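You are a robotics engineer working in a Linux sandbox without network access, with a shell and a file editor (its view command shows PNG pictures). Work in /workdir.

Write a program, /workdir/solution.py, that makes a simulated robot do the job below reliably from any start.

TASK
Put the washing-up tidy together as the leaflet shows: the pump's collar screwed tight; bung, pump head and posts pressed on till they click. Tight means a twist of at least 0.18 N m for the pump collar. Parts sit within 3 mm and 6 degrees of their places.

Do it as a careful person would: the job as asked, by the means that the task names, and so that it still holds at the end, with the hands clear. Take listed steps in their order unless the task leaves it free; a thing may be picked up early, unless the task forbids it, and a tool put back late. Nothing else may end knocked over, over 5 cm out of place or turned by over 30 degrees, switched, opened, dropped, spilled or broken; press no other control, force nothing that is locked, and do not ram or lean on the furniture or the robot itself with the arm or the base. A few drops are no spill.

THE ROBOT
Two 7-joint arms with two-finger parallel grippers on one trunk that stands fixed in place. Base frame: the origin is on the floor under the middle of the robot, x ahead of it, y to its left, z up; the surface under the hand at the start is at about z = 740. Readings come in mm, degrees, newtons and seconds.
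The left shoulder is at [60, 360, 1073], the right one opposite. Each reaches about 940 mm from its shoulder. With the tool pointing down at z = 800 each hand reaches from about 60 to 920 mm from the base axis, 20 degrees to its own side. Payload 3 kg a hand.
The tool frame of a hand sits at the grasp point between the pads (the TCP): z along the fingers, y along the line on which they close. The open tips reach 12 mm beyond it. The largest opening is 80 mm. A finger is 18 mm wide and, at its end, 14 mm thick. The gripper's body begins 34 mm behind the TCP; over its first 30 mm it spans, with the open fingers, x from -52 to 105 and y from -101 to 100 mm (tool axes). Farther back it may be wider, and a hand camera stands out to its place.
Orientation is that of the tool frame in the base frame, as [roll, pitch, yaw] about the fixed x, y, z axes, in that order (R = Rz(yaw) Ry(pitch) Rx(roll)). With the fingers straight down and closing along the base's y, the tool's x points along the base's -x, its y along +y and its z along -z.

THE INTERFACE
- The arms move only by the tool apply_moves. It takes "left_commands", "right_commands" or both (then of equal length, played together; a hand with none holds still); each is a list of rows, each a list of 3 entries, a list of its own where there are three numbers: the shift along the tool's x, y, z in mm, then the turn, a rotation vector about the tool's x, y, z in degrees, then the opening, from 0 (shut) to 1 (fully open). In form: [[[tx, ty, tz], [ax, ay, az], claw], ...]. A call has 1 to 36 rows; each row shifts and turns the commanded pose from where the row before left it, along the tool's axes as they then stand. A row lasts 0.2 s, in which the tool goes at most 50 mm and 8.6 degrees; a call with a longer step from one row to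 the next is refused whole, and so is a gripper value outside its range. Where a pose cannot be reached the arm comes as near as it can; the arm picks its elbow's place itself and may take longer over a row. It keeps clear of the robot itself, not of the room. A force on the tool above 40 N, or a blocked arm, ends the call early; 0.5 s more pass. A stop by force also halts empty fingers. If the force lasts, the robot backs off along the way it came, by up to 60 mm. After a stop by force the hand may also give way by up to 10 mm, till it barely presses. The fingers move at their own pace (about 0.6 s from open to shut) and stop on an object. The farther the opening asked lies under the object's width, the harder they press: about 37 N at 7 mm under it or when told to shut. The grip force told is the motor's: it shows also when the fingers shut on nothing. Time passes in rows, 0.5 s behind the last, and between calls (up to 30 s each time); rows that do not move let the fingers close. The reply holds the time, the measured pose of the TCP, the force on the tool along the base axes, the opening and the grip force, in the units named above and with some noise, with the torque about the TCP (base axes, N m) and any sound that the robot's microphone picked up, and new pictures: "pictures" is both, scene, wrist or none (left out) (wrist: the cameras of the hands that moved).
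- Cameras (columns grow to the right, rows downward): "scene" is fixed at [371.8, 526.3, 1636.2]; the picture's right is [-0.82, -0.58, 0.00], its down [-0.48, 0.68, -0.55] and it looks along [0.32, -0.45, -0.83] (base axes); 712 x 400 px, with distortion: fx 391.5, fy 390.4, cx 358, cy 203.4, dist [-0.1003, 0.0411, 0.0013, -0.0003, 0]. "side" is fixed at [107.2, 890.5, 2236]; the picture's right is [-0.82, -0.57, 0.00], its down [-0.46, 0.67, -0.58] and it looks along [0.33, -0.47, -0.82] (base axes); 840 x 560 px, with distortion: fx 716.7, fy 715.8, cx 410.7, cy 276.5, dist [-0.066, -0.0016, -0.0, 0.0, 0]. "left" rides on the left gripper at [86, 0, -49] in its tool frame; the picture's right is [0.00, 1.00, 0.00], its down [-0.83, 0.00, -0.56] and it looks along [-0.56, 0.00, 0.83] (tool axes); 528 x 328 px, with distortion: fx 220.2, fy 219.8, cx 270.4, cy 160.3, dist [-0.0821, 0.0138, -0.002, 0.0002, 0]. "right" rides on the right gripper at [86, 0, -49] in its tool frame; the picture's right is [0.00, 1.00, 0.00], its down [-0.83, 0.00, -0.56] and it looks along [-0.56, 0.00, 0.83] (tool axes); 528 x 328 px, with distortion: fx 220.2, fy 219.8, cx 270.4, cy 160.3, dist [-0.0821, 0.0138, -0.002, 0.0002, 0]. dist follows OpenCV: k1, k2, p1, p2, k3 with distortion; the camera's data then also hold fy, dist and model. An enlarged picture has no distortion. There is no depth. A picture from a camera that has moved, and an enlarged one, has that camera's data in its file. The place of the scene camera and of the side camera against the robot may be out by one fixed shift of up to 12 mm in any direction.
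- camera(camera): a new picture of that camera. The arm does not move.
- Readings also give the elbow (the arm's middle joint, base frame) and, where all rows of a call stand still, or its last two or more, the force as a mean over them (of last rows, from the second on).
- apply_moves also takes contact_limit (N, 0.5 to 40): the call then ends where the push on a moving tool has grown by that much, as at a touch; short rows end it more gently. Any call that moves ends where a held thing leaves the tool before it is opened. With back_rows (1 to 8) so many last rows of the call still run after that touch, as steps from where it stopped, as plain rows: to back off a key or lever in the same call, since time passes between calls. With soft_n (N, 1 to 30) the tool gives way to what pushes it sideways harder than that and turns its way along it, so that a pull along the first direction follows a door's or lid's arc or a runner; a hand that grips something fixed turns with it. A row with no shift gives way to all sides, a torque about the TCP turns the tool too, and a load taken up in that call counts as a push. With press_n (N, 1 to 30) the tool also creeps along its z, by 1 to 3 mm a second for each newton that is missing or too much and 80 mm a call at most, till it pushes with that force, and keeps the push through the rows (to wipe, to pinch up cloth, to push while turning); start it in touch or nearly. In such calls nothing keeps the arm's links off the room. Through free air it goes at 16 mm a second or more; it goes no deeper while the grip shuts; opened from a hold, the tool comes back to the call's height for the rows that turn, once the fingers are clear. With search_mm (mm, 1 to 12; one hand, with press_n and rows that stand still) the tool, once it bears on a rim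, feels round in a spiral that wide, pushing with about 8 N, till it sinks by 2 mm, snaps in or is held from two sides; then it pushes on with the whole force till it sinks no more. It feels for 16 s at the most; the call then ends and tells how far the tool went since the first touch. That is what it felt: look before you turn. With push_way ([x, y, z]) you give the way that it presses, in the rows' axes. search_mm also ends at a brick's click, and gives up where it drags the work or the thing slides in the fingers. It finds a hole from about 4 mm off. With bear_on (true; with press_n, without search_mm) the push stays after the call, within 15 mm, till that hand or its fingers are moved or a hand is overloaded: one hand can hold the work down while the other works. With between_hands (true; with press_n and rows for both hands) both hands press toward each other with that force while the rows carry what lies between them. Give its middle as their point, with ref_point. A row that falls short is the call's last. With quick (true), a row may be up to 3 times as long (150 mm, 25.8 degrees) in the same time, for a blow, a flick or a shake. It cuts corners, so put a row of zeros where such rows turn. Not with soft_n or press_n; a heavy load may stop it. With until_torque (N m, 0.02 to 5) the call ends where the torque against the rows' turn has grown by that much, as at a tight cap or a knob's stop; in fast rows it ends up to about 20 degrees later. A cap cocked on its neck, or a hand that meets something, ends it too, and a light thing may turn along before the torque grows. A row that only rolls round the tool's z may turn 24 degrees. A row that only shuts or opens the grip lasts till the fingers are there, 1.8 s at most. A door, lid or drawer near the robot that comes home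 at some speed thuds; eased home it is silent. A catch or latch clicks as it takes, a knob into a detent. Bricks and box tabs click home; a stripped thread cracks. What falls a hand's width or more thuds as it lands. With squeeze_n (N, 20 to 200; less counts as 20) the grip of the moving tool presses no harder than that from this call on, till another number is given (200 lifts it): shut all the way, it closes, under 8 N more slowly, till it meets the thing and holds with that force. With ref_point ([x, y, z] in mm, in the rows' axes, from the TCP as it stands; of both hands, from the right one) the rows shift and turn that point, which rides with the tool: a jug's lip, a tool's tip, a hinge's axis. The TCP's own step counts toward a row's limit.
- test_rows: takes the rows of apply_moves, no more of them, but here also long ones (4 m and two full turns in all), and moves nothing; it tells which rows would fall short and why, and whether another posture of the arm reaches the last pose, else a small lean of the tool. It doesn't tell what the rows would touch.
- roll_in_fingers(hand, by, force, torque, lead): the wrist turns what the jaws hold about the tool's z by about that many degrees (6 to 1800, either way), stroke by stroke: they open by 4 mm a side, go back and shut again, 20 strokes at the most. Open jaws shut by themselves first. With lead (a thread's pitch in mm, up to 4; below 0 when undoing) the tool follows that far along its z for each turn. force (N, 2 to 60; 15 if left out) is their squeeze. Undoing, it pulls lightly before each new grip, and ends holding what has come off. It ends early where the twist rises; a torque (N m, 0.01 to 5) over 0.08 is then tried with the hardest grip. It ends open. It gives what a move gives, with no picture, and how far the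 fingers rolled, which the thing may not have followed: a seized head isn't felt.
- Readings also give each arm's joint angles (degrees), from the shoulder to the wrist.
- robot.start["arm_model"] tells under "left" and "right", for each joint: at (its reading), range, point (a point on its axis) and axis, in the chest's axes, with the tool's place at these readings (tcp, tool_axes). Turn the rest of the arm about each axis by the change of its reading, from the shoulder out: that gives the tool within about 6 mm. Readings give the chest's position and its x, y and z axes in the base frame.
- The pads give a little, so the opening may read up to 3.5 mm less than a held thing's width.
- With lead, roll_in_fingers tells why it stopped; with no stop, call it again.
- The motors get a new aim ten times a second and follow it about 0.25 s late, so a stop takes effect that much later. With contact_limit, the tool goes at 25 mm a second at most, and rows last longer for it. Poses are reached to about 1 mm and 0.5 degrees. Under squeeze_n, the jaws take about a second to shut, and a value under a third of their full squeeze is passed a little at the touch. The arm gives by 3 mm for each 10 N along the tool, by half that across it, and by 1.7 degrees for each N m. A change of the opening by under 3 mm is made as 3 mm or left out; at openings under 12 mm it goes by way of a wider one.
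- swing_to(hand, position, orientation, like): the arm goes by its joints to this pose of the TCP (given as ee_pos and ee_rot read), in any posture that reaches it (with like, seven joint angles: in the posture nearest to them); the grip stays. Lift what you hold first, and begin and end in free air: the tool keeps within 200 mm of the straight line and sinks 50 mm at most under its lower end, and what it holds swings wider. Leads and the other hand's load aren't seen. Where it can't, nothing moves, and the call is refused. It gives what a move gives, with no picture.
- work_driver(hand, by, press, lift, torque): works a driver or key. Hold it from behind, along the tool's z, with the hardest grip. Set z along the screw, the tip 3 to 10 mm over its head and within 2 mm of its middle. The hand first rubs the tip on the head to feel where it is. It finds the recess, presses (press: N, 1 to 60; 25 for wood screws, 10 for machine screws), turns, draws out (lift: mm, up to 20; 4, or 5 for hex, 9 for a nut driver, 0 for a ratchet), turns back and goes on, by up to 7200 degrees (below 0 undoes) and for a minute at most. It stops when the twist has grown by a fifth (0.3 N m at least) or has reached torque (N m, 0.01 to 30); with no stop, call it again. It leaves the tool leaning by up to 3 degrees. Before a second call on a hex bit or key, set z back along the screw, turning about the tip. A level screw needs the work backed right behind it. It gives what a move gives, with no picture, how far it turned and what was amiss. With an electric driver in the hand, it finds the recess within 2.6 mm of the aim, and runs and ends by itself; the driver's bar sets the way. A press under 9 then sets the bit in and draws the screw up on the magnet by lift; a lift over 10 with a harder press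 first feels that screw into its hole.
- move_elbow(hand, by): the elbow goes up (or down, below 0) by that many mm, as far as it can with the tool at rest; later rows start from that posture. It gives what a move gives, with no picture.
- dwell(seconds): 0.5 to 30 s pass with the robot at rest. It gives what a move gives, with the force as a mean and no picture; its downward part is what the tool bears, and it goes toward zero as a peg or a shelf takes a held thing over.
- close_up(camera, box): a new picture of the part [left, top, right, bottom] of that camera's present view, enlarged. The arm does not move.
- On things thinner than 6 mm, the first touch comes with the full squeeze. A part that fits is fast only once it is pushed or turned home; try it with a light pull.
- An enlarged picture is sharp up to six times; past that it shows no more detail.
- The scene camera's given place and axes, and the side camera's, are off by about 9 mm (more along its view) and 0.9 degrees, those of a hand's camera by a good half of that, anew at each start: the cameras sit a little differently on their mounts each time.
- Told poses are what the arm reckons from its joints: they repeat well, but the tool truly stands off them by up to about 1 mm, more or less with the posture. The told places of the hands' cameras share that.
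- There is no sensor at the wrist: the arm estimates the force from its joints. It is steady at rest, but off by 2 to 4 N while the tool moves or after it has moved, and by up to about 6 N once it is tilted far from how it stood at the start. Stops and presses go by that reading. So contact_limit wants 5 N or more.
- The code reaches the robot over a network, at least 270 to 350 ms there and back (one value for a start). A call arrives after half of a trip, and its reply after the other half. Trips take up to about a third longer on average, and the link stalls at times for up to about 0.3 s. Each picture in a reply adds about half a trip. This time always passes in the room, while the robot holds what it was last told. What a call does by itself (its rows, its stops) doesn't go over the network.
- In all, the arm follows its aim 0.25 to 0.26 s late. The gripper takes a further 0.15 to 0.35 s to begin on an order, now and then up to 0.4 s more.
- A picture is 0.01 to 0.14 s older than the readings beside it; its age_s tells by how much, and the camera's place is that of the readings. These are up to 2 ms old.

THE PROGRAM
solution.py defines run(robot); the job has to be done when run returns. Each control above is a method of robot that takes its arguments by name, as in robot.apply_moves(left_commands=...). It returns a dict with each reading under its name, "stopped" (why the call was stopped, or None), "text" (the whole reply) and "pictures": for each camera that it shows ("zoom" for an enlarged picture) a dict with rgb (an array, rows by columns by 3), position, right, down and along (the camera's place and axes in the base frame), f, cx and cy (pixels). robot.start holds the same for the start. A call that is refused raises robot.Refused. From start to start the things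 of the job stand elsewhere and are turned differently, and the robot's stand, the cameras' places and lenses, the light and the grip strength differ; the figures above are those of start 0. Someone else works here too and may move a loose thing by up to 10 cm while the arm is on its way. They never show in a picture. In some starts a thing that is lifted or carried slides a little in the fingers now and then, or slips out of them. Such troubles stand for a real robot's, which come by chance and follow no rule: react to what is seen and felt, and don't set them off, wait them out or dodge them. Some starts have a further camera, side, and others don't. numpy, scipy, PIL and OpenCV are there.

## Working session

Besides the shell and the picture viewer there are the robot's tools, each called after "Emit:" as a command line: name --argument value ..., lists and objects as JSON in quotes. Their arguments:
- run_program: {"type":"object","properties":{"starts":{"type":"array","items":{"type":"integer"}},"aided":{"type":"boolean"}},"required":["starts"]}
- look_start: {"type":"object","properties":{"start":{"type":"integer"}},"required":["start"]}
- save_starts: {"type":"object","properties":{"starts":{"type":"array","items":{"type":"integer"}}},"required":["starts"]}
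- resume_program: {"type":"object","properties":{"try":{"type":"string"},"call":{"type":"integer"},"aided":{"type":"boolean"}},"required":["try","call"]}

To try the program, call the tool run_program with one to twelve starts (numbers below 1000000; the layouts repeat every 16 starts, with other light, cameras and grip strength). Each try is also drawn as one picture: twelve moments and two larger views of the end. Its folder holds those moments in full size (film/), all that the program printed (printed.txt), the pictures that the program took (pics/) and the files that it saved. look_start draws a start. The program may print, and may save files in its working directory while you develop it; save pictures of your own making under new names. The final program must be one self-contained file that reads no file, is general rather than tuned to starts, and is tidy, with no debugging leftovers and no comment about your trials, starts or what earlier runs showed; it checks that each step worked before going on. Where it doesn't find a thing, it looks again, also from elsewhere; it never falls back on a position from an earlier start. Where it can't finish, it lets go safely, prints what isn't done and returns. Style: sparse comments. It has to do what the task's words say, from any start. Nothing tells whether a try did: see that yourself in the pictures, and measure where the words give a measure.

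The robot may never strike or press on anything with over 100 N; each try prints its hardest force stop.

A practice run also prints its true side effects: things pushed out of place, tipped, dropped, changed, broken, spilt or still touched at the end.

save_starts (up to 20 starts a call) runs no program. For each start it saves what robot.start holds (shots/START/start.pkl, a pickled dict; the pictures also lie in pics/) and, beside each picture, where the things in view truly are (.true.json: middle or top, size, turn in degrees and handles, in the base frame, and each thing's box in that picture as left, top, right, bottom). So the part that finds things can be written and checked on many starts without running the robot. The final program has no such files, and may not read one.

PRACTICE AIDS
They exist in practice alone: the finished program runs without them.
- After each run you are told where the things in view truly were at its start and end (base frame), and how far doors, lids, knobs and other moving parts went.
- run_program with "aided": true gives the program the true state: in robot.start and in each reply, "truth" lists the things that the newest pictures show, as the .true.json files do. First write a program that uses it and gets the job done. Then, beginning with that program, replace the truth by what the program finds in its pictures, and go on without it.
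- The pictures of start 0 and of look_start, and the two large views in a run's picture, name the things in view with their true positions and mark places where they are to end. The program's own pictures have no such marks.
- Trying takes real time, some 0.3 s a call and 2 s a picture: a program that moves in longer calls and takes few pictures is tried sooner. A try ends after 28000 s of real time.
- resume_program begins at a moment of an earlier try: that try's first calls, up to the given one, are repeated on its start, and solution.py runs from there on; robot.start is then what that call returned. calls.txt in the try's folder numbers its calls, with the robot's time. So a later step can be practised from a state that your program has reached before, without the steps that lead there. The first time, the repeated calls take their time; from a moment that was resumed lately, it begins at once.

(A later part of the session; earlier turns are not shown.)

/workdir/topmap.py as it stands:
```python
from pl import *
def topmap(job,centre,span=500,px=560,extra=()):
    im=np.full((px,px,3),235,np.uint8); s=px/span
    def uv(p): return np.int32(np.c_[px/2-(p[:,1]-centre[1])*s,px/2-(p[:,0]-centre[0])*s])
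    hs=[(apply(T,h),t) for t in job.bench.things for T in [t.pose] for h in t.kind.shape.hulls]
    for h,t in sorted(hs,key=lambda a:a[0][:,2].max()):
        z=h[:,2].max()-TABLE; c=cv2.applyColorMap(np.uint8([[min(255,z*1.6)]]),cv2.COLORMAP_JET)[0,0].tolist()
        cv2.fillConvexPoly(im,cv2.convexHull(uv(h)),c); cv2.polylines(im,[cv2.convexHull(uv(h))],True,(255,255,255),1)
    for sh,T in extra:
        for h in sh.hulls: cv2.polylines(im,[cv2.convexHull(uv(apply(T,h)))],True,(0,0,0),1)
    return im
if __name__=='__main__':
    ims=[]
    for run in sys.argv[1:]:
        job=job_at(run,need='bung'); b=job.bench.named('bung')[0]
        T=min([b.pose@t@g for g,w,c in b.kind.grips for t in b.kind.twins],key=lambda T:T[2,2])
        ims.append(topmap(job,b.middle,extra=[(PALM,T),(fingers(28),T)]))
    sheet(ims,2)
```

```bash
cd /workdir; grep -n -A200 "fit_part 10" runs/022_start21/log.txt | sed 's/  */ /g' | cut -c1-200 | head -90
```

```text
472: 693 1370 fit_part 10
473- 693 1370 fetch bar
474- 693 1370 fitting = (Move(2.3 right w18 <605.1 -294.6 765.7 t0.1 y-87.5> -> <548.7 104.1 903.0 t0.0 y149.2>) True) 
475- 693 1370 pick bar<605.0 -294.5 752.0 t0.1 y92.5> Move(2.3 right w18 <605.1 -294.6 765.7 t0.1 y-87.5> -> <548.7 104.1 903.0 t0.0 y149.2>)
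476- 696 1375 refit bar 0.90/0.14 moved [ 0.7 -0.1 -0. 0. 0. 0.1]
477- 696 1375 sight = False bar<605.0 -294.5 752.0 t0.1 y92.5> truth-est [ 1. 1.6 -0. ] tilt 0 dyaw 0.5 
478- 696 1375 seek bar<605.0 -294.5 752.0 t0.1 y92.5>
479- 702 1385 search = (1.23 <607.4 -294.3 745.6 t0.8 y92.6>) bar [2s]
480- 702 1385 TROUBLE the bar was not where it had been seen
481: 702 1385 fit_part 10
482- 702 1385 fetch bar
483- 702 1385 fitting = (Move(4.4 right w18 <607.6 -294.3 762.1 t0.8 y-87.4> -> <548.7 104.1 903.0 t0.0 y149.2>) True) 
484- 702 1385 pick bar<607.4 -294.3 745.6 t0.8 y92.6> Move(4.4 right w18 <607.6 -294.3 762.1 t0.8 y-87.4> -> <548.7 104.1 903.0 t0.0 y149.2>)
485- 705 1392 refit bar 0.80/0.23 moved [ 7.5 2.5 -0. 0. -0. 0.1]
486- 705 1392 sight = True bar<604.6 -286.9 745.7 t0.8 y92.7> truth-est [ 1.3 -6. 6.3] tilt 0 dyaw 0.3 
487- 707 1397 ~ apply 9 [ 605.3 -287.3 790.6] F [1.2, 0.9, 1.7] T 0.14 w 31.8 
488- 712 1404 ~ apply 9 [ 604.9 -287.6 762.7] F [1.0, 0.1, 1.5] T 0.19 w 31.8 
489- 714 1408 pick = None w 17.4 j [ 8 30 -1 126 1 25 -86] 
490- 714 1408 fetch = right 
491- 714 1408 insert right bar
492- 714 1408 bring right (<548.7 104.1 903.0 t0.0 y149.2>) 26.50
493- 716 1414 bring = <548.7 104.1 903.0 t0.0 y149.2> 
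494- 717 1414 inspect = v105 bar<549.3 103.5 934.7 t0.6 y149.0> held [-0.1 0.3 4.9 0. 0.7 0. ] m 0.92 truth-est [ 5.7 -2.5 1.3] tilt 1 dyaw 0.0 
495- 717 1414 refit base 0.68/0.20 moved [-0.7 0.2 0. 0. 0. 0.5]
496- 717 1414 sight = True base<570.7 139.7 740.0 t0.0 y149.7> truth-est [ 0.3 1.3 -0.5] tilt 0 dyaw -0.7 
497- 719 1418 ~ apply 8 [550.7 102.9 933.4] F [1.9, 1.0, 0.5] T 0.33 w 17.4 
498- 724 1424 ~ apply 11 [550. 103.9 927.9] F [1.6, -0.4, 2.0] T 0.06 w 17.4 stopped in row 7 (right hand): the force on the tool changed by as muc
499- 726 1426 inspect = v106 bar<548.7 103.0 919.9 t0.3 y149.7> held [-0.2 0.1 5.2 0. 0.8 0. ] m 0.92 truth-est [ 5.3 -3. 1.1] tilt 1 dyaw 0.3 
500- 726 1426 refit base 0.65/0.18 moved [ 0.1 -0.2 0. 0. 0. 0. ]
501- 726 1426 sight = True base<570.7 139.8 740.0 t0.0 y149.7> truth-est [ 0.3 1.2 -0.5] tilt 0 dyaw -0.7 
502- 728 1429 ~ apply 8 [550.8 103.5 932.7] F [0.1, 0.6, 0.2] T -0.08 w 17.4 
503- 733 1436 ~ apply 11 [550.3 102.8 928.1] F [1.4, 1.2, 1.6] T 0.23 w 17.4 stopped in row 6 (right hand): the force on the tool changed by as muc
504- 740 1445 ~ apply 11 [551.5 103.6 928. ] F [0.6, -0.1, 1.1] T 0.17 w 17.4 stopped in row 7 (right hand): the force on the tool changed by as muc
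505- 747 1454 ~ apply 11 [549.6 104.3 927.9] F [0.6, -0.1, -0.2] T 0.17 w 17.4 stopped in row 7 (right hand): the force on the tool changed by as muc
506- 754 1464 ~ apply 11 [549.3 103.4 927.7] F [-0.6, 0.7, 0.6] T 0.0 w 17.4 stopped in row 7 (right hand): the force on the tool changed by as muc
507- 761 1473 ~ apply 11 [550. 102.6 927.8] F [1.4, -0.4, 1.2] T 0.07 w 17.4 stopped in row 7 (right hand): the force on the tool changed by as muc
508- 763 1475 inspect = v107 bar<549.1 102.5 920.1 t0.3 y149.4> held [-0.3 0.2 5.3 0. 0.9 0.1] m 0.93 truth-est [ 4.9 -2.6 0.9] tilt 0 dyaw 0.6 
509- 763 1475 refit base 0.66/0.18 moved [ 0. -0.2 0. 0. 0. 0. ]
510- 763 1475 sight = True base<570.8 140.0 740.0 t0.0 y149.7> truth-est [ 0.2 1. -0.5] tilt 0 dyaw -0.7 
511- 765 1478 ~ apply 8 [550.2 103.2 932.8] F [1.2, 0.3, 0.6] T -0.16 w 17.4 
512- 770 1484 ~ apply 11 [552.4 103.4 928. ] F [-0.2, 0.8, 1.3] T 0.12 w 17.4 stopped in row 7 (right hand): the force on the tool changed by as muc
513- 777 1494 ~ apply 11 [550.8 105.6 927.9] F [0.2, -0.3, 2.5] T -0.02 w 17.4 stopped in row 7 (right hand): the force on the tool changed by as muc
514- 784 1503 ~ apply 11 [550.5 105.9 927.9] F [0.4, 0.2, 0.2] T 0.08 w 17.4 stopped in row 7 (right hand): the force on the tool changed by as muc
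515- 791 1512 ~ apply 11 [548.6 106. 927.8] F [1.4, 0.1, 0.3] T 0.06 w 17.4 stopped in row 7 (right hand): the force on the tool changed by as muc
516- 798 1521 ~ apply 11 [548.3 104.1 928. ] F [0.7, -0.1, 1.3] T 0.2 w 17.4 stopped in row 7 (right hand): the force on the tool changed by as muc
517- 805 1530 ~ apply 11 [548.7 102.6 928.1] F [0.1, 0.6, 1.4] T 0.17 w 17.4 stopped in row 7 (right hand): the force on the tool changed by as muc
518- 812 1540 ~ apply 11 [550.5 101.7 928. ] F [-0.3, 0.6, 0.6] T 0.21 w 17.4 stopped in row 7 (right hand): the force on the tool changed by as muc
519- 819 1549 ~ apply 11 [551.4 102. 927.9] F [-0.6, 0.6, 1.3] T 0.17 w 17.4 stopped in row 7 (right hand): the force on the tool changed by as muc
520- 820 1550 TROUBLE the bar does not go into its place
521: 820 1550 fit_part 10
522- 820 1550 insert right bar
523- 820 1550 bring right (<549.6 103.7 903.0 t0.0 y149.7>) 26.50
524- 822 1554 bring = <549.6 103.7 903.0 t0.0 y149.7> 
525- 823 1554 inspect = v108 bar<550.3 103.5 929.5 t0.2 y149.8> held [-0.4 0.3 5.2 0. 1. 0. ] m 0.92 truth-est [ 5.7 -2.5 0.5] tilt 0 dyaw 0.2 
526- 823 1554 refit base 0.70/0.17 moved [-0.2 0.3 0. 0. 0. 0. ]
527- 823 1554 sight = True base<570.8 139.7 740.0 t0.0 y149.8> truth-est [ 0.2 1.3 -0.5] tilt 0 dyaw -0.8 
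528- 825 1558 ~ apply 8 [550.9 103.6 932. ] F [0.3, 0.3, 0.8] T 0.38 w 17.4 
529- 830 1564 ~ apply 11 [550.8 104. 927.7] F [0.3, -0.9, 0.9] T 0.29 w 17.4 stopped in row 6 (right hand): the force on the tool changed by as muc
530- 832 1566 inspect = v109 bar<550.7 103.6 920.6 t0.3 y149.7> held [-0.5 0.5 5. 0. 1.1 0.1] m 0.91 truth-est [ 5.4 -2.6 1.4] tilt 0 dyaw 0.3 
531- 832 1566 refit base 0.70/0.22 moved [ 0.1 0.1 0. 0. 0. -0. ]
532- 832 1566 sight = True base<570.6 139.6 740.0 t0.0 y149.7> truth-est [ 0.4 1.4 -0.5] tilt 0 dyaw -0.7 
533- 834 1569 ~ apply 8 [549.6 103.4 932.2] F [-0.1, -0.3, 0.1] T 0.08 w 17.4 
534- 839 1576 ~ apply 11 [550. 104.5 927.9] F [-0.2, 1.5, 1.6] T 0.06 w 17.4 stopped in row 7 (right hand): the force on the tool changed by as muc
535- 846 1585 ~ apply 11 [551.3 103.8 927.9] F [0.9, -0.4, 0.8] T 0.02 w 17.4 stopped in row 7 (right hand): the force on the tool changed by as muc
536- 853 1594 ~ apply 11 [550.3 105. 927.8] F [0.1, 0.4, 1.2] T 0.12 w 17.4 stopped in row 7 (right hand): the force on the tool changed by as muc
537- 860 1603 ~ apply 11 [548.7 104.2 928. ] F [-0.3, 0.3, 1.2] T -0.03 w 17.4 stopped in row 7 (right hand): the force on the tool changed by as muc
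538- 867 1613 ~ apply 11 [550.1 102.7 927.6] F [1.1, 0.5, 1.0] T 0.09 w 17.4 stopped in row 6 (right hand): the force on the tool changed by as muc
539- 869 1614 inspect = v110 bar<549.8 102.2 920.3 t0.4 y150.1> held [-0.7 0.5 5.1 0. 1.3 0. ] m 0.91 truth-est [ 5.3 -2.2 0.7] tilt 1 dyaw -0.1 
540- 869 1614 refit base 0.64/0.17 moved [ 0.3 -0. 0. 0. 0. -0.1]
541- 869 1614 sight = True base<570.4 139.8 740.0 t0.0 y149.6> truth-est [ 0.6 1.2 -0.5] tilt 0 dyaw -0.6 
542- 871 1618 ~ apply 8 [549.6 104.2 932.9] F [1.0, -0.1, -0.2] T 0.07 w 17.4 
543- 876 1624 ~ apply 11 [551.9 104.2 927.7] F [0.4, 0.6, 0.6] T 0.19 w 17.4 stopped in row 7 (right hand): the force on the tool changed by as muc
544- 883 1633 ~ apply 11 [550.9 105.1 927.6] F [0.6, 0.5, 0.7] T 0.1 w 17.4 stopped in row 7 (right hand): the force on the tool changed by as muc
545- 890 1642 ~ apply 11 [550.7 106.5 927.9] F [1.2, 0.5, 0.8] T 0.11 w 17.4 stopped in row 7 (right hand): the force on the tool changed by as muc
546- 897 1652 ~ apply 11 [548.6 105.6 927.9] F [-0.3, 0.1, 0.0] T -0.03 w 17.4 stopped in row 7 (right hand): the force on the tool changed by as muc
547- 904 1661 ~ apply 11 [547.8 104. 927.9] F [0.9, 1.1, 2.2] T 0.12 w 17.4 stopped in row 7 (right hand): the force on the tool changed by as muc
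548- 911 1670 ~ apply 11 [548.7 103.3 928. ] F [0.8, 1.5, 1.7] T 0.16 w 17.4 stopped in row 7 (right hand): the force on the tool changed by as muc
549- 918 1679 ~ apply 11 [549.6 102.4 927.6] F [0.2, -0.1, 0.0] T 0.15 w 17.4 stopped in row 7 (right hand): the force on the tool changed by as muc
550- 925 1689 ~ apply 11 [551.2 102.4 927.8] F [-0.1, 1.7, 1.4] T 0.17 w 17.4 stopped in row 7 (right hand): the force on the tool changed by as muc
551- 926 1690 TROUBLE the bar does not go into its place
552: 926 1690 fit_part 10
553- 926 1690 insert right bar
554- 926 1690 bring right (<549.2 103.6 903.0 t0.0 y149.6>) 26.50
555- 928 1694 bring = <549.2 103.6 903.0 t0.0 y149.6> 
556- 929 1694 inspect = v111 bar<549.1 103.2 929.8 t0.3 y149.7> held [-0.8 0.5 5.2 0. 1.4 0.1] m 0.87 truth-est [ 4.9 -2.3 1.2] tilt 0 dyaw 0.3 
557- 929 1694 refit base 0.70/0.19 moved [-0.3 -0.2 0. 0. 0. 0.2]
558- 929 1694 sight = True base<570.8 139.8 740.0 t0.0 y149.8> truth-est [ 0.2 1.2 -0.5] tilt 0 dyaw -0.8 
559- 931 1698 ~ apply 8 [550.2 103.2 932.1] F [-0.9, -0.1, -0.8] T 0.25 w 17.4 
560- 936 1704 ~ apply 11 [550.8 105.4 927.7] F [0.3, -0.5, 0.9] T 0.29 w 17.4 stopped in row 7 (right hand): the force on the tool changed by as muc
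561- 938 1706 inspect = v112 bar<550.5 104.2 920.4 t0.3 y149.9> held [-0.8 0.3 5.5 0. 1.5 0.1] m 0.95 truth-est [ 4.6 -2.2 0.6] tilt 0 dyaw 0.1 
```

```bash
cd /workdir; grep -n -A75 "fit_part 3" runs/022_start21/log.txt | sed 's/  */ /g' | cut -c1-200 | sed -n '18,75p'; ls runs/022_start21; grep -n -i "roll" runs/022_start21/calls.txt | head -8 | cut -c1-400
```

```text
162- 258 458 ~ apply 11 [653.3 106.7 865.4] F [-0.8, 0.1, 7.2] T 0.02 w 34.5 
163- 258 458 insert = True 
164- 260 462 secure 3
165- 261 462 height = 8.15 collar<654.1 106.3 846.1 t0.1 y60.0> m 0.96 truth-est [-1.1 0.7 0.9] tilt 0 dyaw -1.0 
166- 261 462 screw 3
167- 264 469 refit collar 0.88/0.59 moved [-1.1 0.8 0. -0. 0. 0. ]
168- 264 469 sight = True collar<652.9 105.8 846.2 t0.1 y60.0> truth-est [0.1 1.2 0.8] tilt 0 dyaw -1.0 
169- 270 506 ~ roll_ [653.4 106. 862.9] F [0.7, -0.3, 0.0] T -0.17 w 53.4 360.0 
170- 276 543 ~ roll_ [653.2 106. 860.1] F [-0.2, -0.3, 0.4] T -0.06 w 53.4 360.0 
171- 282 580 ~ roll_ [652.6 106.7 858.3] F [0.9, 0.2, -0.1] T -0.1 w 53.4 360.0 
172- 288 600 ~ roll_ [653.3 106.4 858.1] F [-0.3, -0.7, -0.6] T -0.05 w 53.1 11.0 the twist at the wrist rose to the torque asked for
173- 296 611 twist -0.01 58.8 [1.1, -0.3, 0.7]
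174- 297 613 twist 0.05 57.4 [0.2, -0.4, -0.3]
175- 298 614 twist 0.18 56.2 [1.7, 0.1, 0.7]
176- 299 616 twist 0.17 54.6 [0.4, 0.0, 0.0]
177- 300 617 twist 0.1 53.2 [0.3, -1.1, -0.8]
178- 301 619 twist 0.13 51.6 [0.6, 0.2, -0.4]
179- 302 620 twist 0.03 49.9 [0.0, 0.1, 0.0]
180- 303 622 twist 0.04 48.5 [-0.7, -1.8, -0.1]
181- 304 623 twist 0.16 47.4 [-0.6, -0.5, 2.1]
182- 306 627 screw = False 
183- 306 627 TROUBLE the collar is not tight
184: 306 627 fit_part 3
185- 306 627 secure 3
186- 307 627 height = 0.66 collar<653.6 106.8 838.7 t0.1 y60.0> m 0.88 truth-est [-0.6 0.2 -0.7] tilt 0 dyaw 2.0 
187- 307 627 screw 3
188- 310 631 refit collar 0.84/0.48 moved [ 0. 0.3 -0. 0. 0. 0. ]
189- 310 631 sight = True collar<653.4 107.0 838.6 t0.1 y60.0> truth-est [-0.4 0. -0.6] tilt 0 dyaw 2.0 
190- 316 652 ~ roll_ [653. 106.1 858.5] F [0.5, 0.1, 0.4] T -0.04 w 54.3 28.0 the twist at the wrist rose to the torque asked for
191- 324 664 twist -0.06 58.3 [0.5, -0.4, -0.6]
192- 325 665 twist -0.03 56.8 [0.9, -0.3, -0.7]
193- 326 667 twist -0.05 55.4 [1.8, -0.3, -0.3]
194- 327 668 twist 0.05 54.1 [0.1, -0.4, -0.5]
195- 328 670 twist 0.01 52.6 [0.4, -0.4, -0.4]
196- 329 671 twist -0.04 51.2 [0.8, 0.0, -1.0]
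197- 330 673 twist -0.07 49.5 [0.8, 0.8, -1.2]
198- 331 674 twist 0.02 48.2 [-0.7, 0.0, -0.1]
199- 332 676 twist 0.11 47.1 [-0.4, 0.3, -0.3]
200- 334 680 screw = False 
201- 334 680 TROUBLE the collar is not tight
202: 334 680 fit_part 3
203- 334 680 secure 3
204- 335 680 height = 0.30 collar<653.8 106.7 838.3 t0.1 y60.0> m 0.91 truth-est [ 0.2 0.3 -0.3] tilt 0 dyaw 1.0 
205- 335 680 screw 3
206- 338 684 refit collar 0.86/0.49 moved [-0.1 0.3 -0. -0. 0. 0. ]
207- 338 684 sight = True collar<653.5 106.7 838.3 t0.1 y60.0> truth-est [ 0.5 0.3 -0.3] tilt 0 dyaw 1.0 
208- 344 706 ~ roll_ [652.4 106.2 857.2] F [0.0, -0.2, -0.5] T -0.05 w 54.9 39.0 the twist at the wrist rose to the torque asked for
209- 352 719 twist -0.11 59.2 [0.7, -0.2, -0.5]
210- 353 721 twist -0.09 57.8 [0.1, -0.7, 0.5]
211- 354 722 twist 0.04 56.6 [0.5, -0.5, 0.0]
212- 355 724 twist 0.02 55.4 [-0.3, -1.4, -0.8]
213- 356 725 twist -0.07 53.5 [0.0, -0.1, 0.0]
214- 357 726 twist -0.1 52.2 [0.3, -0.6, 0.5]
215- 358 728 twist -0.13 50.2 [0.5, -0.1, 0.6]
216- 359 729 twist -0.19 48.6 [0.5, 0.3, 0.0]
217- 360 731 twist -0.18 47.6 [0.5, 0.5, 0.0]
218- 362 734 screw = False 
219- 362 734 TROUBLE the collar is not tight
calls.txt
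film
film.png
log.txt
pics
printed.txt
solution.py
v031.png
v032.png
v033.png
v046.png
v047.png
v048.png
v049.png
v050.png
v051.png
v052.png
v055.png
v058.png
v059.png
v060.png
v061.png
v062.png
v063.png
v064.png
v065.png
v066.png
v067.png
v068.png
v069.png
v070.png
v071.png
v072.png
v073.png
v074.png
v075.png
v076.png
v077.png
v078.png
v079.png
v080.png
v081.png
v082.png
v083.png
v084.png
v085.png
v086.png
v087.png
v088.png
v089.png
v090.png
v091.png
v092.png
v093.png
v094.png
v095.png
v096.png
v097.png
v098.png
v099.png
v100.png
v101.png
v104.png
v105.png
v106.png
v107.png
v108.png
v109.png
v110.png
v111.png
v112.png
v113.png
views.pkl
270:270 506.4 s roll_in_fingers
276:276 543.4 s roll_in_fingers
282:282 580.0 s roll_in_fingers
288:288 599.5 s roll_in_fingers
316:316 651.8 s roll_in_fingers
344:344 706.5 s roll_in_fingers
372:372 759.2 s roll_in_fingers
400:400 810.8 s roll_in_fingers
```

```bash
cd /workdir; cat > x.py <<'EOF'

def run(robot):
    np.set_printoptions(suppress=True, precision=2, linewidth=200)
    print(robot.start["text"][:1500])
    for t in robot.start.get("truth", []):
        if "collar" in t["name"] or "flask" in t["name"] or "base" in t["name"]: print(t)
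    for n in ("left", "right"): print(n, robot.start[n+"_ee_pos"], robot.start[n+"_ee_rot"], robot.start[n+"_joint angles"])
    h = "left" if abs(robot.start["left_ee_pos"][2] - 858) < 5 else "right"
    def mv(rows, pics="none", **k):
        r = robot.apply_moves(**{h + "_commands": rows}, pictures=pics, **k)
        tr = {t["name"]: t for t in r.get("truth") or []}
        print(k, "pos", r[h+"_ee_pos"], "yaw", r[h+"_ee_rot"][2], "T", r[h+"_wrist_torque"], "w", r[h+"_grip_width"], "gf", r[h+"_gripper_force"], "j7", r[h+"_joint angles"][6], r["stopped"], r.get("heard"),
              [(tr[n]["yaw"]) for n in ("pump collar", "square soap flask", "tidy base") if n in tr])
        return r
    still = lambda o: [[[0,0,0],[0,0,0],o]]*3
    mv(still(0.7), "wrist")
    mv([[[0,0,0],[0,0,-6],0.7]]*2 + still(0.7))
    mv([[[0,0,0],[0,0,2],0.7]] + still(0.7))
    mv(still(0), "wrist")
    for k in range(6): mv([[[0,0,0],[0,0,1.5],0]] + still(0), "wrist" if k == 5 else "none")
    mv(still(0.7))
    mv([[[0,0,0],[0,0,-6],0.7]]*2 + still(0.7))
    mv([[[0,0,2],[0,0,2],0.7]] + still(0.7))
    mv(still(0), "wrist", squeeze_n=200)
    for k in range(8): mv([[[0,0,0],[0,0,1.5],0]] + still(0), "wrist" if k == 7 else "none")
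    mv(still(0.7))
    r = robot.roll_in_fingers(hand=h, by=90, force=15, torque=0.3, lead=3); print(r["text"][:1500])
    r = robot.roll_in_fingers(hand=h, by=90, force=40, torque=0.3); print(r["text"][:1500])
    mv(still(0.7), "wrist")
EOF
cat src/[a-z]_*.py x.py > solution.py
```

```text
(no output)
```

Emit:
resume_program --try "022_start21" --call 288 --aided true

```text
start 21: the program ran to its end; ended at 669 s after 26 calls; force stops 0; side effects: none; picture: runs/023_start21/film.png
truly, at the start (base frame, mm): tidy base middle [734.0, 73.0, 758.0], turned -82.0 degrees; square soap flask middle [871.0, 498.0, 788.0], turned -168.0 degrees; pump tube middle [790.0, 345.0, 809.0], turned -92.0 degrees; sponge divider middle [686.0, -249.0, 777.0], turned -87.0 degrees; sponge divider middle [690.0, -329.0, 777.0], turned -87.0 degrees; brush holder middle [507.0, -14.0, 779.0], turned 86.0 degrees; bamboo bar middle [606.0, -293.0, 758.0], turned -87.0 degrees; pump collar middle [731.0, 461.0, 754.0], turned 179.0 degrees; pump head middle [705.0, 376.0, 759.0], turned 82.0 degrees; drain bung middle [684.0, 331.0, 759.0], turned -92.0 degrees; rail post middle [799.0, -314.0, 827.0], turned -87.0 degrees; rail post middle [802.0, -369.0, 827.0], turned -87.0 degrees; rail insert middle [703.0, -289.0, 749.0], turned -87.0 degrees; pump insert middle [716.0, 398.0, 785.0], turned -92.0 degrees; tidy leaflet middle [965.0, -125.0, 873.0], turned -90.0 degrees
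truly, at the end (base frame, mm): tidy base middle [571.0, 140.0, 758.0], turned 150.0 degrees; square soap flask middle [653.0, 106.0, 801.0], turned 61.0 degrees; pump tube middle [654.0, 107.0, 827.0], turned -118.0 degrees; sponge divider middle [686.0, -249.0, 777.0], turned -87.0 degrees; sponge divider middle [690.0, -329.0, 777.0], turned -87.0 degrees; brush holder middle [507.0, -14.0, 779.0], turned 86.0 degrees; bamboo bar middle [606.0, -293.0, 758.0], turned -87.0 degrees; pump collar middle [653.0, 106.0, 847.0], turned -149.0 degrees; pump head middle [704.0, 376.0, 759.0], turned 82.0 degrees; drain bung middle [577.0, 150.0, 767.0], turned -83.0 degrees; rail post middle [799.0, -314.0, 827.0], turned -87.0 degrees; rail post middle [802.0, -369.0, 827.0], turned -87.0 degrees; pump insert middle [716.0, 398.0, 785.0], turned -92.0 degrees; tidy leaflet middle [965.0, -125.0, 873.0], turned -90.0 degrees; rail insert middle [703.0, -289.0, 749.0], turned -87.0 degrees
 48.2 T [0.1, 0.11, -0.16] w 34.5 gf 29.7 j7 -97.7 None None [-149.0, 59.0, 151.0]
{} pos [653.3, 106.0, 856.2] yaw 46.7 T [0.29, 0.19, 0.13] w 34.5 gf 29.9 j7 -99.0 None None [-150.0, 59.0, 151.0]
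{} pos [653.4, 106.1, 856.2] yaw 45.5 T [0.19, 0.18, 0.18] w 34.5 gf 29.6 j7 -100.1 None None [-150.0, 59.0, 151.0]
{} pos [653.5, 106.1, 856.2] yaw 44.1 T [0.29, 0.2, 0.2] w 34.5 gf 30.0 j7 -101.4 None None [-150.0, 59.0, 150.0]
{} pos [653.4, 106.1, 856.2] yaw 42.6 T [0.32, 0.11, 0.25] w 34.5 gf 30.0 j7 -102.8 None None [-151.0, 59.0, 150.0]
{} pos [653.4, 106.1, 856.2] yaw 42.0 T [0.27, 0.08, -0.18] w 56.4 gf 0.1 j7 -103.3 None None [-151.0, 59.0, 150.0]
clock: 654.6
left_ee_pos: [653.1, 105.8, 856.4]
left_ee_rot: [180.0, -0.1, 10.4]
left_force: [0.2, -0.2, 0.5]
left_mean force: [0.1, -0.11, 0.41]
left_wrist_torque: [-0.24, 0.11, -0.05]
left_grip_width: 53.1
left_gripper_force: 0.0
left_joint angles: [-2.9, 36.5, 28.4, 104.8, -23.9, 44.5, -131.5]
left_elbow: [307.9, 332.9, 1283.9]
right_ee_pos: [469.1, -479.6, 1099.8]
right_ee_rot: [179.9, -0.1, 180.0]
right_force: [-0.5, 0.2, -0.1]
right_mean force: [-0.51, 0.13, -0.12]
right_wrist_torque: [-0.17, -0.24, -0.04]
right_grip_width: 80.1
right_gripper_force: 0.1
right_joint angles: [-56.3, -27.9, 35.7, 137.1, 17.3, 67.3, -30.8]
right_elbow: [51.0, -259.1, 1384.0]
chest position: [-0.0, -0.0, 1072.9]
chest axes: [[1.0, 0.0, 0.0], [0.0, 1.0, 0.0], [0.0, 0.0, 1.0]]
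fingers rolled: 29.0
strokes: 2
stopped: the twist at the wrist rose to the torque asked for
clock: 667.6
left_ee_pos: [653.5, 105.9, 856.6]
left_ee_rot: [180.0, -0.2, 1.7]
left_force: [1.2, -0.7, -0.2]
left_mean force: [1.13, -0.77, -0.2]
left_wrist_torque: [0.05, 0.2, -0.15]
left_grip_width: 53.4
left_gripper_force: 0.1
left_joint angles: [-4.4, 37.1, 30.1, 104.7, -25.4, 44.8, -139.3]
left_elbow: [310.1, 338.1, 1282.0]
right_ee_pos: [469.1, -479.6, 1099.8]
right_ee_rot: [179.9, -0.1, 180.0]
right_force: [-0.9, -0.2, -0.6]
right_mean force: [-0.91, -0.28, -0.68]
right_wrist_torque: [-0.1, -0.28, -0.08]
right_grip_width: 80.1
right_gripper_force: 0.0
right_joint angles: [-56.3, -27.9, 35.7, 137.1, 17.3, 67.2, -30.8]
right_elbow: [51.0, -259.1, 1384.0]
chest position: [-0.0, -0.0, 1072.9]
chest axes: [[1.0, 0.0, 0.0], [0.0, 1.0, 0.0], [0.0, 0.0, 1.0]]
fingers rolled: 2.0
strokes: 2
stopped: the twist at the wrist rose to the torque asked for
{} pos [653.5, 105.9, 856.6] yaw 1.7 T [0.05, 0.21, -0.16] w 56.4 gf 0.1 j7 -139.3 None None [-149.0, 61.0, 150.0]
```

```bash
cd /workdir; head -60 runs/023_start21/printed.txt | cut -c1-220 | grep -v '^right\|^chest'
```

```text
clock: 599.5
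left_ee_pos: [653.3, 106.4, 858.2]
left_ee_rot: [-180.0, 0.0, 43.0]
left_force: [-0.3, -0.7, -0.6]
left_mean force: [-0.33, -0.75, -0.72]
left_wrist_torque: [-0.13, 0.06, -0.05]
left_grip_width: 53.1
left_gripper_force: 0.0
left_joint angles: [2.6, 34.8, 22.2, 105.0, -18.2, 43.7, -102.5]
left_elbow: [301.8, 318.1, 1288.8]
fingers rolled: 11.0
strokes: 2
stopped: the twist at the wrist rose to the torque asked for
{'name': 'tidy base', 'centre': [571.0, 140.0, 758.0], 'size': [260.0, 120.0, 37.0], 'yaw': 151.0, 'tilt': 0, 'foot_top_z': [740.0, 777.0]}
{'name': 'square soap flask', 'centre': [654.0, 107.0, 801.0], 'size': [56.0, 56.0, 96.0], 'yaw': 62.0, 'tilt': 0, 'foot_top_z': [753.0, 849.0]}
{'name': 'pump collar', 'centre': [654.0, 107.0, 847.0], 'size': [36.0, 36.0, 18.0], 'yaw': -146.0, 'tilt': 0, 'foot_top_z': [838.0, 856.0]}
left [653.3, 106.4, 858.2] [-180.0, 0.0, 43.0] [2.6, 34.8, 22.2, 105.0, -18.2, 43.7, -102.5]
{} pos [653.4, 106.4, 858.2] yaw 43.0 T [-0.12, 0.06, -0.05] w 56.1 gf 0.0 j7 -102.5 None None [-146.0, 62.0, 151.0]
{} pos [653.3, 106.2, 858.0] yaw 55.0 T [-0.16, 0.04, 0.0] w 56.1 gf 0.1 j7 -91.7 None None [-146.0, 62.0, 151.0]
{} pos [653.3, 106.2, 858.0] yaw 53.0 T [-0.17, -0.06, -0.05] w 56.1 gf 0.1 j7 -93.5 None None [-146.0, 62.0, 151.0]
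{} pos [653.3, 106.2, 858.0] yaw 53.0 T [-0.18, -0.08, -0.06] w 34.8 gf 31.6 j7 -93.5 None None [-146.0, 62.0, 151.0]
{} pos [653.3, 106.1, 858.0] yaw 51.6 T [-0.16, -0.22, -0.06] w 34.5 gf 32.1 j7 -94.7 None None [-147.0, 60.0, 151.0]
{} pos [653.2, 106.2, 858.0] yaw 50.1 T [-0.1, -0.19, -0.08] w 34.5 gf 31.6 j7 -96.0 None None [-148.0, 59.0, 151.0]
{} pos [653.1, 106.2, 858.0] yaw 48.4 T [0.01, -0.1, -0.11] w 34.5 gf 31.1 j7 -97.6 None None [-148.0, 59.0, 151.0]
{} pos [653.1, 106.3, 858.0] yaw 47.5 T [-0.02, -0.03, 0.12] w 34.5 gf 31.0 j7 -98.4 None None [-149.0, 59.0, 151.0]
{} pos [653.2, 106.3, 858.0] yaw 45.9 T [-0.06, -0.04, 0.1] w 34.5 gf 30.8 j7 -99.8 None None [-149.0, 59.0, 151.0]
{} pos [653.2, 106.4, 858.0] yaw 44.8 T [0.07, 0.08, 0.16] w 34.5 gf 31.5 j7 -100.8 None None [-149.0, 59.0, 151.0]
{} pos [653.2, 106.4, 858.0] yaw 44.2 T [0.01, 0.08, -0.13] w 56.4 gf 0.1 j7 -101.4 None None [-149.0, 59.0, 151.0]
{} pos [653.2, 106.3, 858.3] yaw 56.0 T [0.01, 0.05, -0.08] w 56.4 gf 0.1 j7 -90.8 None None [-149.0, 59.0, 151.0]
{} pos [653.4, 105.9, 856.2] yaw 54.0 T [0.02, -0.01, -0.04] w 56.4 gf 0.1 j7 -92.5 None None [-149.0, 59.0, 151.0]
{'squeeze_n': 200} pos [653.3, 105.9, 856.2] yaw 54.0 T [0.02, -0.03, -0.04] w 35.1 gf 32.1 j7 -92.5 None None [-149.0, 59.0, 151.0]
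{} pos [653.3, 105.9, 856.2] yaw 52.7 T [0.1, 0.1, 0.05] w 35.1 gf 31.4 j7 -93.7 None None [-150.0, 59.0, 151.0]
{} pos [653.3, 105.9, 856.2] yaw 51.4 T [0.09, 0.14, -0.05] w 34.8 gf 32.0 j7 -94.8 None None [-150.0, 59.0, 151.0]
{} pos [653.3, 105.9, 856.2] yaw 49.7 T [0.05, 0.16, -0.11] w 34.8 gf 30.3 j7 -96.3 None None [-149.0, 59.0, 151.0]
{} pos [653.3, 105.9, 856.2] yaw 48.2 T [0.1, 0.11, -0.16] w 34.5 gf 29.7 j7 -97.7 None None [-149.0, 59.0, 151.0]
{} pos [653.3, 106.0, 856.2] yaw 46.7 T [0.29, 0.19, 0.13] w 34.5 gf 29.9 j7 -99.0 None None [-150.0, 59.0, 151.0]
{} pos [653.4, 106.1, 856.2] yaw 45.5 T [0.19, 0.18, 0.18] w 34.5 gf 29.6 j7 -100.1 None None [-150.0, 59.0, 151.0]
{} pos [653.5, 106.1, 856.2] yaw 44.1 T [0.29, 0.2, 0.2] w 34.5 gf 30.0 j7 -101.4 None None [-150.0, 59.0, 150.0]
{} pos [653.4, 106.1, 856.2] yaw 42.6 T [0.32, 0.11, 0.25] w 34.5 gf 30.0 j7 -102.8 None None [-151.0, 59.0, 150.0]
{} pos [653.4, 106.1, 856.2] yaw 42.0 T [0.27, 0.08, -0.18] w 56.4 gf 0.1 j7 -103.3 None None [-151.0, 59.0, 150.0]
clock: 654.6
left_ee_pos: [653.1, 105.8, 856.4]
left_ee_rot: [180.0, -0.1, 10.4]
left_force: [0.2, -0.2, 0.5]
left_mean force: [0.1, -0.11, 0.41]
left_wrist_torque: [-0.24, 0.11, -0.05]
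left_grip_width: 53.1
left_gripper_force: 0.0
```

```bash
cd /workdir; cat > x.py <<'EOF'

def run(robot):
    np.set_printoptions(suppress=True, precision=2, linewidth=200)
    for n in ("left", "right"): print(n, robot.start[n+"_ee_pos"], robot.start[n+"_ee_rot"], robot.start[n+"_joint angles"], robot.start[n+"_elbow"])
    print(robot.start["text"][-200:])
EOF
cat src/[a-z]_*.py x.py > solution.py; grep -n "pick = " runs/022_start16/log.txt | sed 's/  */ /g'; grep -n "swing" runs/022_start*/log.txt | head; sed -n 255,280p runs/022_start16/calls.txt
```

```text
42: 72 135 pick = None w 69.1 j [ 23 46 2 94 -11 32 -143] 
62: 132 248 pick = None w 15.7 j [ 136 -63 -131 94 -85 45 -100] 
79: 154 289 pick = None w 12.6 j [ 149 -69 -126 85 -38 102 27] 
111: 191 361 pick = None w 56.0 j [ 20 56 -15 75 1 33 -144] 
133: 216 402 pick = None w 14.0 j [ 27 56 -41 78 42 50 -14] 
155: 242 453 pick = None w 34.9 j [ 22 58 -42 90 47 52 -15] 
runs/022_start23/log.txt:59: 122  222       swing [-126.9, 46.8, 123.0, 135.1, -38.6, 77.9, 16.0] [-5.9, -22.6, -9.3, 137.6, -4.2, 64.7, -12.9]
runs/022_start23/log.txt:60: 122  222       ~ swing  [ 469.8 -479.5 1100. ] F [1.0, 0.9, 1.3] T -0.07 w 79.9   
255 477.3 s close_up
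256 478.9 s test_rows
257 481.0 s apply_moves
258 481.4 s close_up
259 483.3 s apply_moves
260 484.3 s apply_moves
261 485.4 s apply_moves
262 486.3 s apply_moves
263 487.4 s apply_moves
264 518.0 s roll_in_fingers
265 519.5 s apply_moves
266 520.5 s apply_moves
267 521.5 s apply_moves
268 522.5 s apply_moves
269 523.5 s apply_moves
270 544.3 s roll_in_fingers
271 550.8 s apply_moves
272 551.8 s apply_moves
273 552.8 s apply_moves
274 553.8 s apply_moves
275 554.8 s apply_moves
276 575.6 s roll_in_fingers
277 577.8 s apply_moves
278 578.0 s close_up
279 578.8 s close_up
280 579.6 s close_up
```

Emit:
resume_program --try "022_start16" --call 276

```text
start 16: the program ran to its end; ended at 576 s after 0 calls; force stops 0; side effects: none; picture: runs/024_start16/film.png
truly, at the start (base frame, mm): tidy base middle [735.0, 61.0, 758.0], turned -176.0 degrees; square soap flask middle [853.0, 253.0, 788.0], turned -67.0 degrees; pump tube middle [826.0, 386.0, 809.0], turned -100.0 degrees; sponge divider middle [730.0, -200.0, 777.0], turned -98.0 degrees; sponge divider middle [718.0, -279.0, 777.0], turned -98.0 degrees; brush holder middle [822.0, -193.0, 784.0], turned -98.0 degrees; bamboo bar middle [725.0, -43.0, 746.0], turned 2.0 degrees; pump collar middle [731.0, 508.0, 754.0], turned 165.0 degrees; pump head middle [708.0, 452.0, 759.0], turned -100.0 degrees; drain bung middle [772.0, 405.0, 754.0], turned -176.0 degrees; rail post middle [828.0, -285.0, 827.0], turned -98.0 degrees; rail post middle [820.0, -340.0, 827.0], turned -98.0 degrees; rail insert middle [739.0, -242.0, 749.0], turned -98.0 degrees; pump insert middle [761.0, 448.0, 785.0], turned -100.0 degrees
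truly, at the end (base frame, mm): tidy base middle [488.0, -82.0, 758.0], turned -90.0 degrees; square soap flask middle [476.0, 7.0, 801.0], turned -1.0 degrees; pump tube middle [476.0, 7.0, 827.0], turned 120.0 degrees; sponge divider middle [730.0, -200.0, 777.0], turned -98.0 degrees; sponge divider middle [718.0, -279.0, 777.0], turned -98.0 degrees; brush holder middle [822.0, -193.0, 784.0], turned -98.0 degrees; bamboo bar middle [725.0, -43.0, 746.0], turned 2.0 degrees; pump collar middle [476.0, 7.0, 847.0], turned 74.0 degrees; pump head middle [708.0, 452.0, 759.0], turned -100.0 degrees; drain bung middle [476.0, -82.0, 767.0], turned -1.0 degrees; rail post middle [828.0, -285.0, 827.0], turned -98.0 degrees; rail post middle [820.0, -340.0, 827.0], turned -98.0 degrees; rail insert middle [739.0, -242.0, 749.0], turned -98.0 degrees
left [475.8, 7.7, 855.3] [-179.8, -0.3, -89.8] [-13.3, 32.3, 52.6, 126.2, -41.0, 40.1, -201.8] [280.9, 345.0, 1312.8]
right [469.5, -479.9, 1100.2] [-179.9, 0.1, 179.9] [-46.3, -25.3, 27.1, 137.4, 12.3, 65.8, -26.5] [40.0, -284.1, 1390.0]
 27.1, 137.4, 12.3, 65.8, -26.5]
right_elbow: [40.0, -284.1, 1390.0]
chest position: [0.0, 0.1, 1072.9]
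chest axes: [[1.0, 0.0, 0.0], [0.0, 1.0, 0.0], [0.0, 0.0, 1.0]]
fingers rolled: 360.0
strokes: 3
```

```bash
cd /workdir; cat dry.py; ls v/bench*; cat ed.py; grep -n -B12 -A30 "left the tool" runs/022_start22/log.txt | sed 's/  */ /g' | cut -c1-200 | head -70
```

```text
from topmap import *
START=pickle.load(open('shots/0/start.pkl','rb'))
def mk(things):
    job=Job(types.SimpleNamespace(start=START)); job.bench.things=[Thing(KINDS[k],T) for k,T in things]
    job.bench.sides=np.array([[-1,0,340],[1,0,-1100],[0,1,-700],[0,-1,-520.]]); job.base=job.bench.named('base')[0]; return job
def at(x,y,yaw,z=740): return shift(x,y,z)@turn('z',yaw)
def hit(a,b,m):
    (ka,Ta),(kb,Tb)=a,b; p=apply(Ta,KINDS[ka].shape.skin(5)); p=p[p[:,2]>745.5] if 'tray' in ka else p
    return clearance(KINDS[kb].shape,Tb,p,m+1)<m
def random_layout(seed):
    r=np.random.default_rng(seed); U=r.uniform
    while True:
        x0=U(600,750); PT=at(x0+U(0,30),U(300,505),U(-101,-79)); RT=at(x0+U(-10,30),PT[1,3]-U(640,710),U(-101,-78)); y0=(PT[1,3]+RT[1,3])/2
        th=[('leaflet',at(max(915,x0+275),y0-U(130,190),-90)),('pump tray',PT),('rail tray',RT),('base',at(x0+U(-30,30),y0+U(-50,50),U(-180,180)))]
        if not(hit(th[3],th[1],15) or hit(th[3],th[2],15) or hit(th[3],th[0],15)): break
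    th+=[('tube',PT@shift(50,76,5))]+[('post',RT@shift(x,95,5)) for x in(30,85)]+[('divider',RT@shift(x,-15,5)) for x in(-40,40)]
    def add(k,gen,m):
        for _ in range(500):
            n=(k,gen())
            if not any(hit(o,n,m if 'tray' not in o[0] else 1) for o in th): th.append(n); return
        raise ValueError
    add('cup',lambda:RT@shift(-60,75,5),1)
    add('flask',lambda:at(U(520,940),U(150,580),U(0,90)),15) 
    add('bar',lambda:RT@shift(0,-100,12) if r.random()<.5 else at(U(460,730),y0-U(80,350),U(0,180)),-1)
    for k,z in(('collar',5),('head',5)): add(k,lambda:PT@at(U(-60,60),U(-55,55),U(0,360),z),2)
    add('bung',lambda:PT@at(U(-20,85),U(-50,65),U(0,360),5)@KINDS['bung'].rests[1],1.5)
    return th
DET=os.environ.get('DET','').split(',')
def detail(job,thing,m):
    put=m.put@inv(thing.pose)@m.take; op=opening_for(m.width); rest=job.bench.cloud(thing)
    def c(T): return '%.0f,%.0f,%.0f'%tuple(np.min([[clearance(*b,rest) for b in m.arm.bodies(P,op)] for P in [T@shift(z=-d) for d in (0,10,25,45,70)]+[shift(z=d)@T for d in (15,45)]],axis=0))
    return '(w%.0f t%.0f %s>%s)'%(m.width,angle(m.take[:3,2],-UP),c(m.take),c(put))
def dry(job,steps=range(11),name=''):
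    out=[]; t0=time.time()
    def pick(thing,move): out.append('%s:%s%.0f'%(thing.kind.name,move.arm.name[0],move.cost)+(detail(job,thing,move) if thing.kind.name in DET else '')); job._t=thing
    def set_down(arm,goals): job._t.pose=goals[0]; out[-1]+='v'
    job.pick,job.set_down=pick,set_down; job.centre_base(); out.append(show(job.base.pose)+'[%.0fs]'%(time.time()-t0))
    for i in range(max(steps)+1):
        if i not in steps:
            seat=LEAFLET_STEPS[i]; th=[t for t in job.bench.named(seat.name) if t.base is None][0]; th.pose=job.goal(seat); th.attach(job.base); continue
        seat=LEAFLET_STEPS[i]; t0=time.time()
        for n in range(6):
            try: arm=job.fetch(seat)
            except Trouble as e: out.append('T'); arm=None; job.lost=[]
            if arm:
                th=job._t
                if seat.name=='bung' and th.pose[2,2]<.7: th.pose=job.goals(seat,True)[3]; out[-1]+='/'; continue
                th.pose=job.goal(seat); th.attach(job.base); job.fitted[i]=th; break
        else: out.append('FAIL '+seat.name); cv2.imwrite(f'v/fail_{name}.png',topmap(job,job.bench.named(seat.name)[0].middle)); break
        if time.time()-t0>8: out.append('[%.0fs]'%(time.time()-t0))
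    print(name,' '.join(out))
if __name__=='__main__':
    for a in sys.argv[2:]:
        steps=eval(sys.argv[1])
        dry(mk(random_layout(int(a)) if a.isdigit() else pickle.load(open(f'v/bench_{a}.pkl','rb'))),steps,a)
v/bench_015_start16.pkl
v/bench_015_start17.pkl
v/bench_015_start18.pkl
v/bench_015_start19.pkl
v/bench_015_start20.pkl
v/bench_015_start24.pkl
def sub(p,*pairs):
    p='/workdir/'+(p if p.endswith('.py') else __import__('glob').glob('/workdir/src/'+p+'_*.py')[0][9:])
    s=open(p).read()
    for a,b in zip(pairs[::2],pairs[1::2]):
        assert s.count(a)==1,(s.count(a),a)
        s=s.replace(a,b)
    open(p,'w').write(s)
def between(p,a,b,new):
    p='/workdir/'+(p if p.endswith('.py') else __import__('glob').glob('/workdir/src/'+p+'_*.py')[0][9:])
    s=open(p).read(); assert s.count(a)==1,(s.count(a),a); i=s.index(a); j=s.index(b,i) if b else len(s)
    open(p,'w').write(s[:i]+new+s[j:])
125- 200 358 fit_part 2
126- 200 358 fetch tube
127- 200 358 fitting = (Move(1.2 left w15 <799.2 472.3 849.3 t0.0 y-172.5> -> <638.5 88.4 767.0 t0.0 y-90.3>) True) 
128- 200 358 pick tube<799.2 472.3 749.3 t0.0 y7.5> Move(1.2 left w15 <799.2 472.3 849.3 t0.0 y-172.5> -> <638.5 88.4 767.0 t0.0 y-90.3>)
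129- 203 365 refit tube 0.88/0.77 moved [-1. -0.6 -0. 0. -0. -0. ]
130- 203 365 sight = True tube<798.3 471.6 749.3 t0.0 y7.5> truth-est [ 0.8 -0.6 -0.3] tilt 0 dyaw 2.5 
131- 205 370 ~ apply 9 [798.1 471.3 877.1] F [0.7, 1.7, 0.0] T -0.06 w 29.3 
132- 210 376 ~ apply 9 [797.8 470.9 849.1] F [-0.9, 1.3, -0.5] T -0.02 w 29.3 
133- 212 380 pick = None w 13.9 j [ 21 60 -46 72 43 66 -20] 
134- 212 380 fetch = left 
135- 212 380 insert left tube
136- 212 380 bring left (<638.5 88.4 767.0 t0.0 y164.7>) 94
137: 214 385 ~ apply [693.3 221.7 965.7] F [-1.0, 2.5, -1.4] T -0.02 w 0.0 thud stopped in row 21 (left hand): the held thing left the tool; the comma
138- 214 385 TROUBLE the tube slipped out of the fingers
139- 214 385 seek tube<694.1 221.7 865.7 t0.4 y-56.4>
140- 220 393 search = (1.12 <719.5 264.7 742.9 t82.1 y-23.1>) tube 
141- 220 393 fit_part 2
142- 220 393 fetch tube
143- 220 393 fitting = (Move(0.0 left w16 <693.3 203.3 756.5 t0.9 y66.9> -> <653.4 284.8 743.5 t83.0 y60.0>) False) 
144- 220 393 pick tube<719.5 264.7 742.9 t82.1 y-23.1> Move(0.0 left w16 <693.3 203.3 756.5 t0.9 y66.9> -> <653.4 284.8 743.5 t83.0 y60.0>)
145- 223 401 refit tube 0.81/0.79 moved [-0.3 0.1 -0.4 0. 0.2 0. ]
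146- 223 401 sight = True tube<719.3 265.2 742.9 t82.1 y-22.9> truth-est [-0.2 -1.5 -0.1] tilt 82 dyaw -7.1 
147- 225 405 ~ apply 9 [693.9 203.9 784.7] F [0.5, 2.8, -0.6] T 0.0 w 30.0 
148- 230 411 ~ apply 9 [693.9 204.2 756.5] F [-1.1, 0.0, -3.9] T 0.0 w 30.0 
149- 232 415 pick = None w 14.6 j [ 37 47 -25 100 30 40 -118] 
150- 232 415 set_down left (<653.4 284.8 743.5 t83.0 y60.0>)
151- 232 415 bring left (<653.4 284.8 743.5 t83.0 y60.0>) 24
152- 234 419 bring = <653.4 284.8 743.5 t83.0 y60.0> 
153- 235 419 inspect = v59 tube<654.6 284.8 769.4 t84.5 y59.3> held [ 0.5 1.7 0.9 1.5 -0.4 -0. ] m 0.81 truth-est [ 0.1 -0.3 -0.1] tilt 84 dyaw 6.7 
154- 237 424 ~ apply 6.5 [710.8 252.1 756. ] F [1.7, 0.8, 0.1] T -0.01 w 14.6 stopped in row 10 (left hand): the force on the tool changed by as muc
155- 240 428 refit tube 0.81/0.81 moved [-1. 0. -0.4 -0. -4.5 -0.8]
156- 240 428 sight = True tube<653.1 284.4 743.6 t83.1 y55.5> truth-est [-0.2 -0.7 -0.8] tilt 83 dyaw 2.5 
157- 240 428 fit_part = False 
158- 240 428 fit_part 2
159- 240 428 fetch tube
160- 240 428 fitting = (Move(0.0 left w16 <708.4 246.5 756.1 t0.1 y145.5> -> <653.4 284.8 743.5 t83.0 y60.0>) False) 
161- 240 428 pick tube<653.1 284.4 743.6 t83.1 y55.5> Move(0.0 left w16 <708.4 246.5 756.1 t0.1 y145.5> -> <653.4 284.8 743.5 t83.0 y60.0>)
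162- 243 431 refit tube 0.84/0.82 moved [ 0.1 -0. 0.1 -0. 0. 0. ]
163- 243 431 sight = True tube<653.3 284.4 743.6 t83.1 y55.6> truth-est [-0.4 -0.7 -0.8] tilt 83 dyaw 2.4 
164- 245 436 ~ apply 9 [708.1 246.7 784.2] F [1.0, 0.4, 0.6] T -0.01 w 28.6 
165- 250 442 ~ apply 9 [707.9 246.2 756.4] F [-1.1, 0.4, -0.2] T 0.07 w 28.6 
166- 252 445 pick = None w 14.4 j [ 44 53 -39 98 44 46 -50] 
167- 252 445 set_down left (<653.4 284.8 743.5 t83.0 y60.0>)
```

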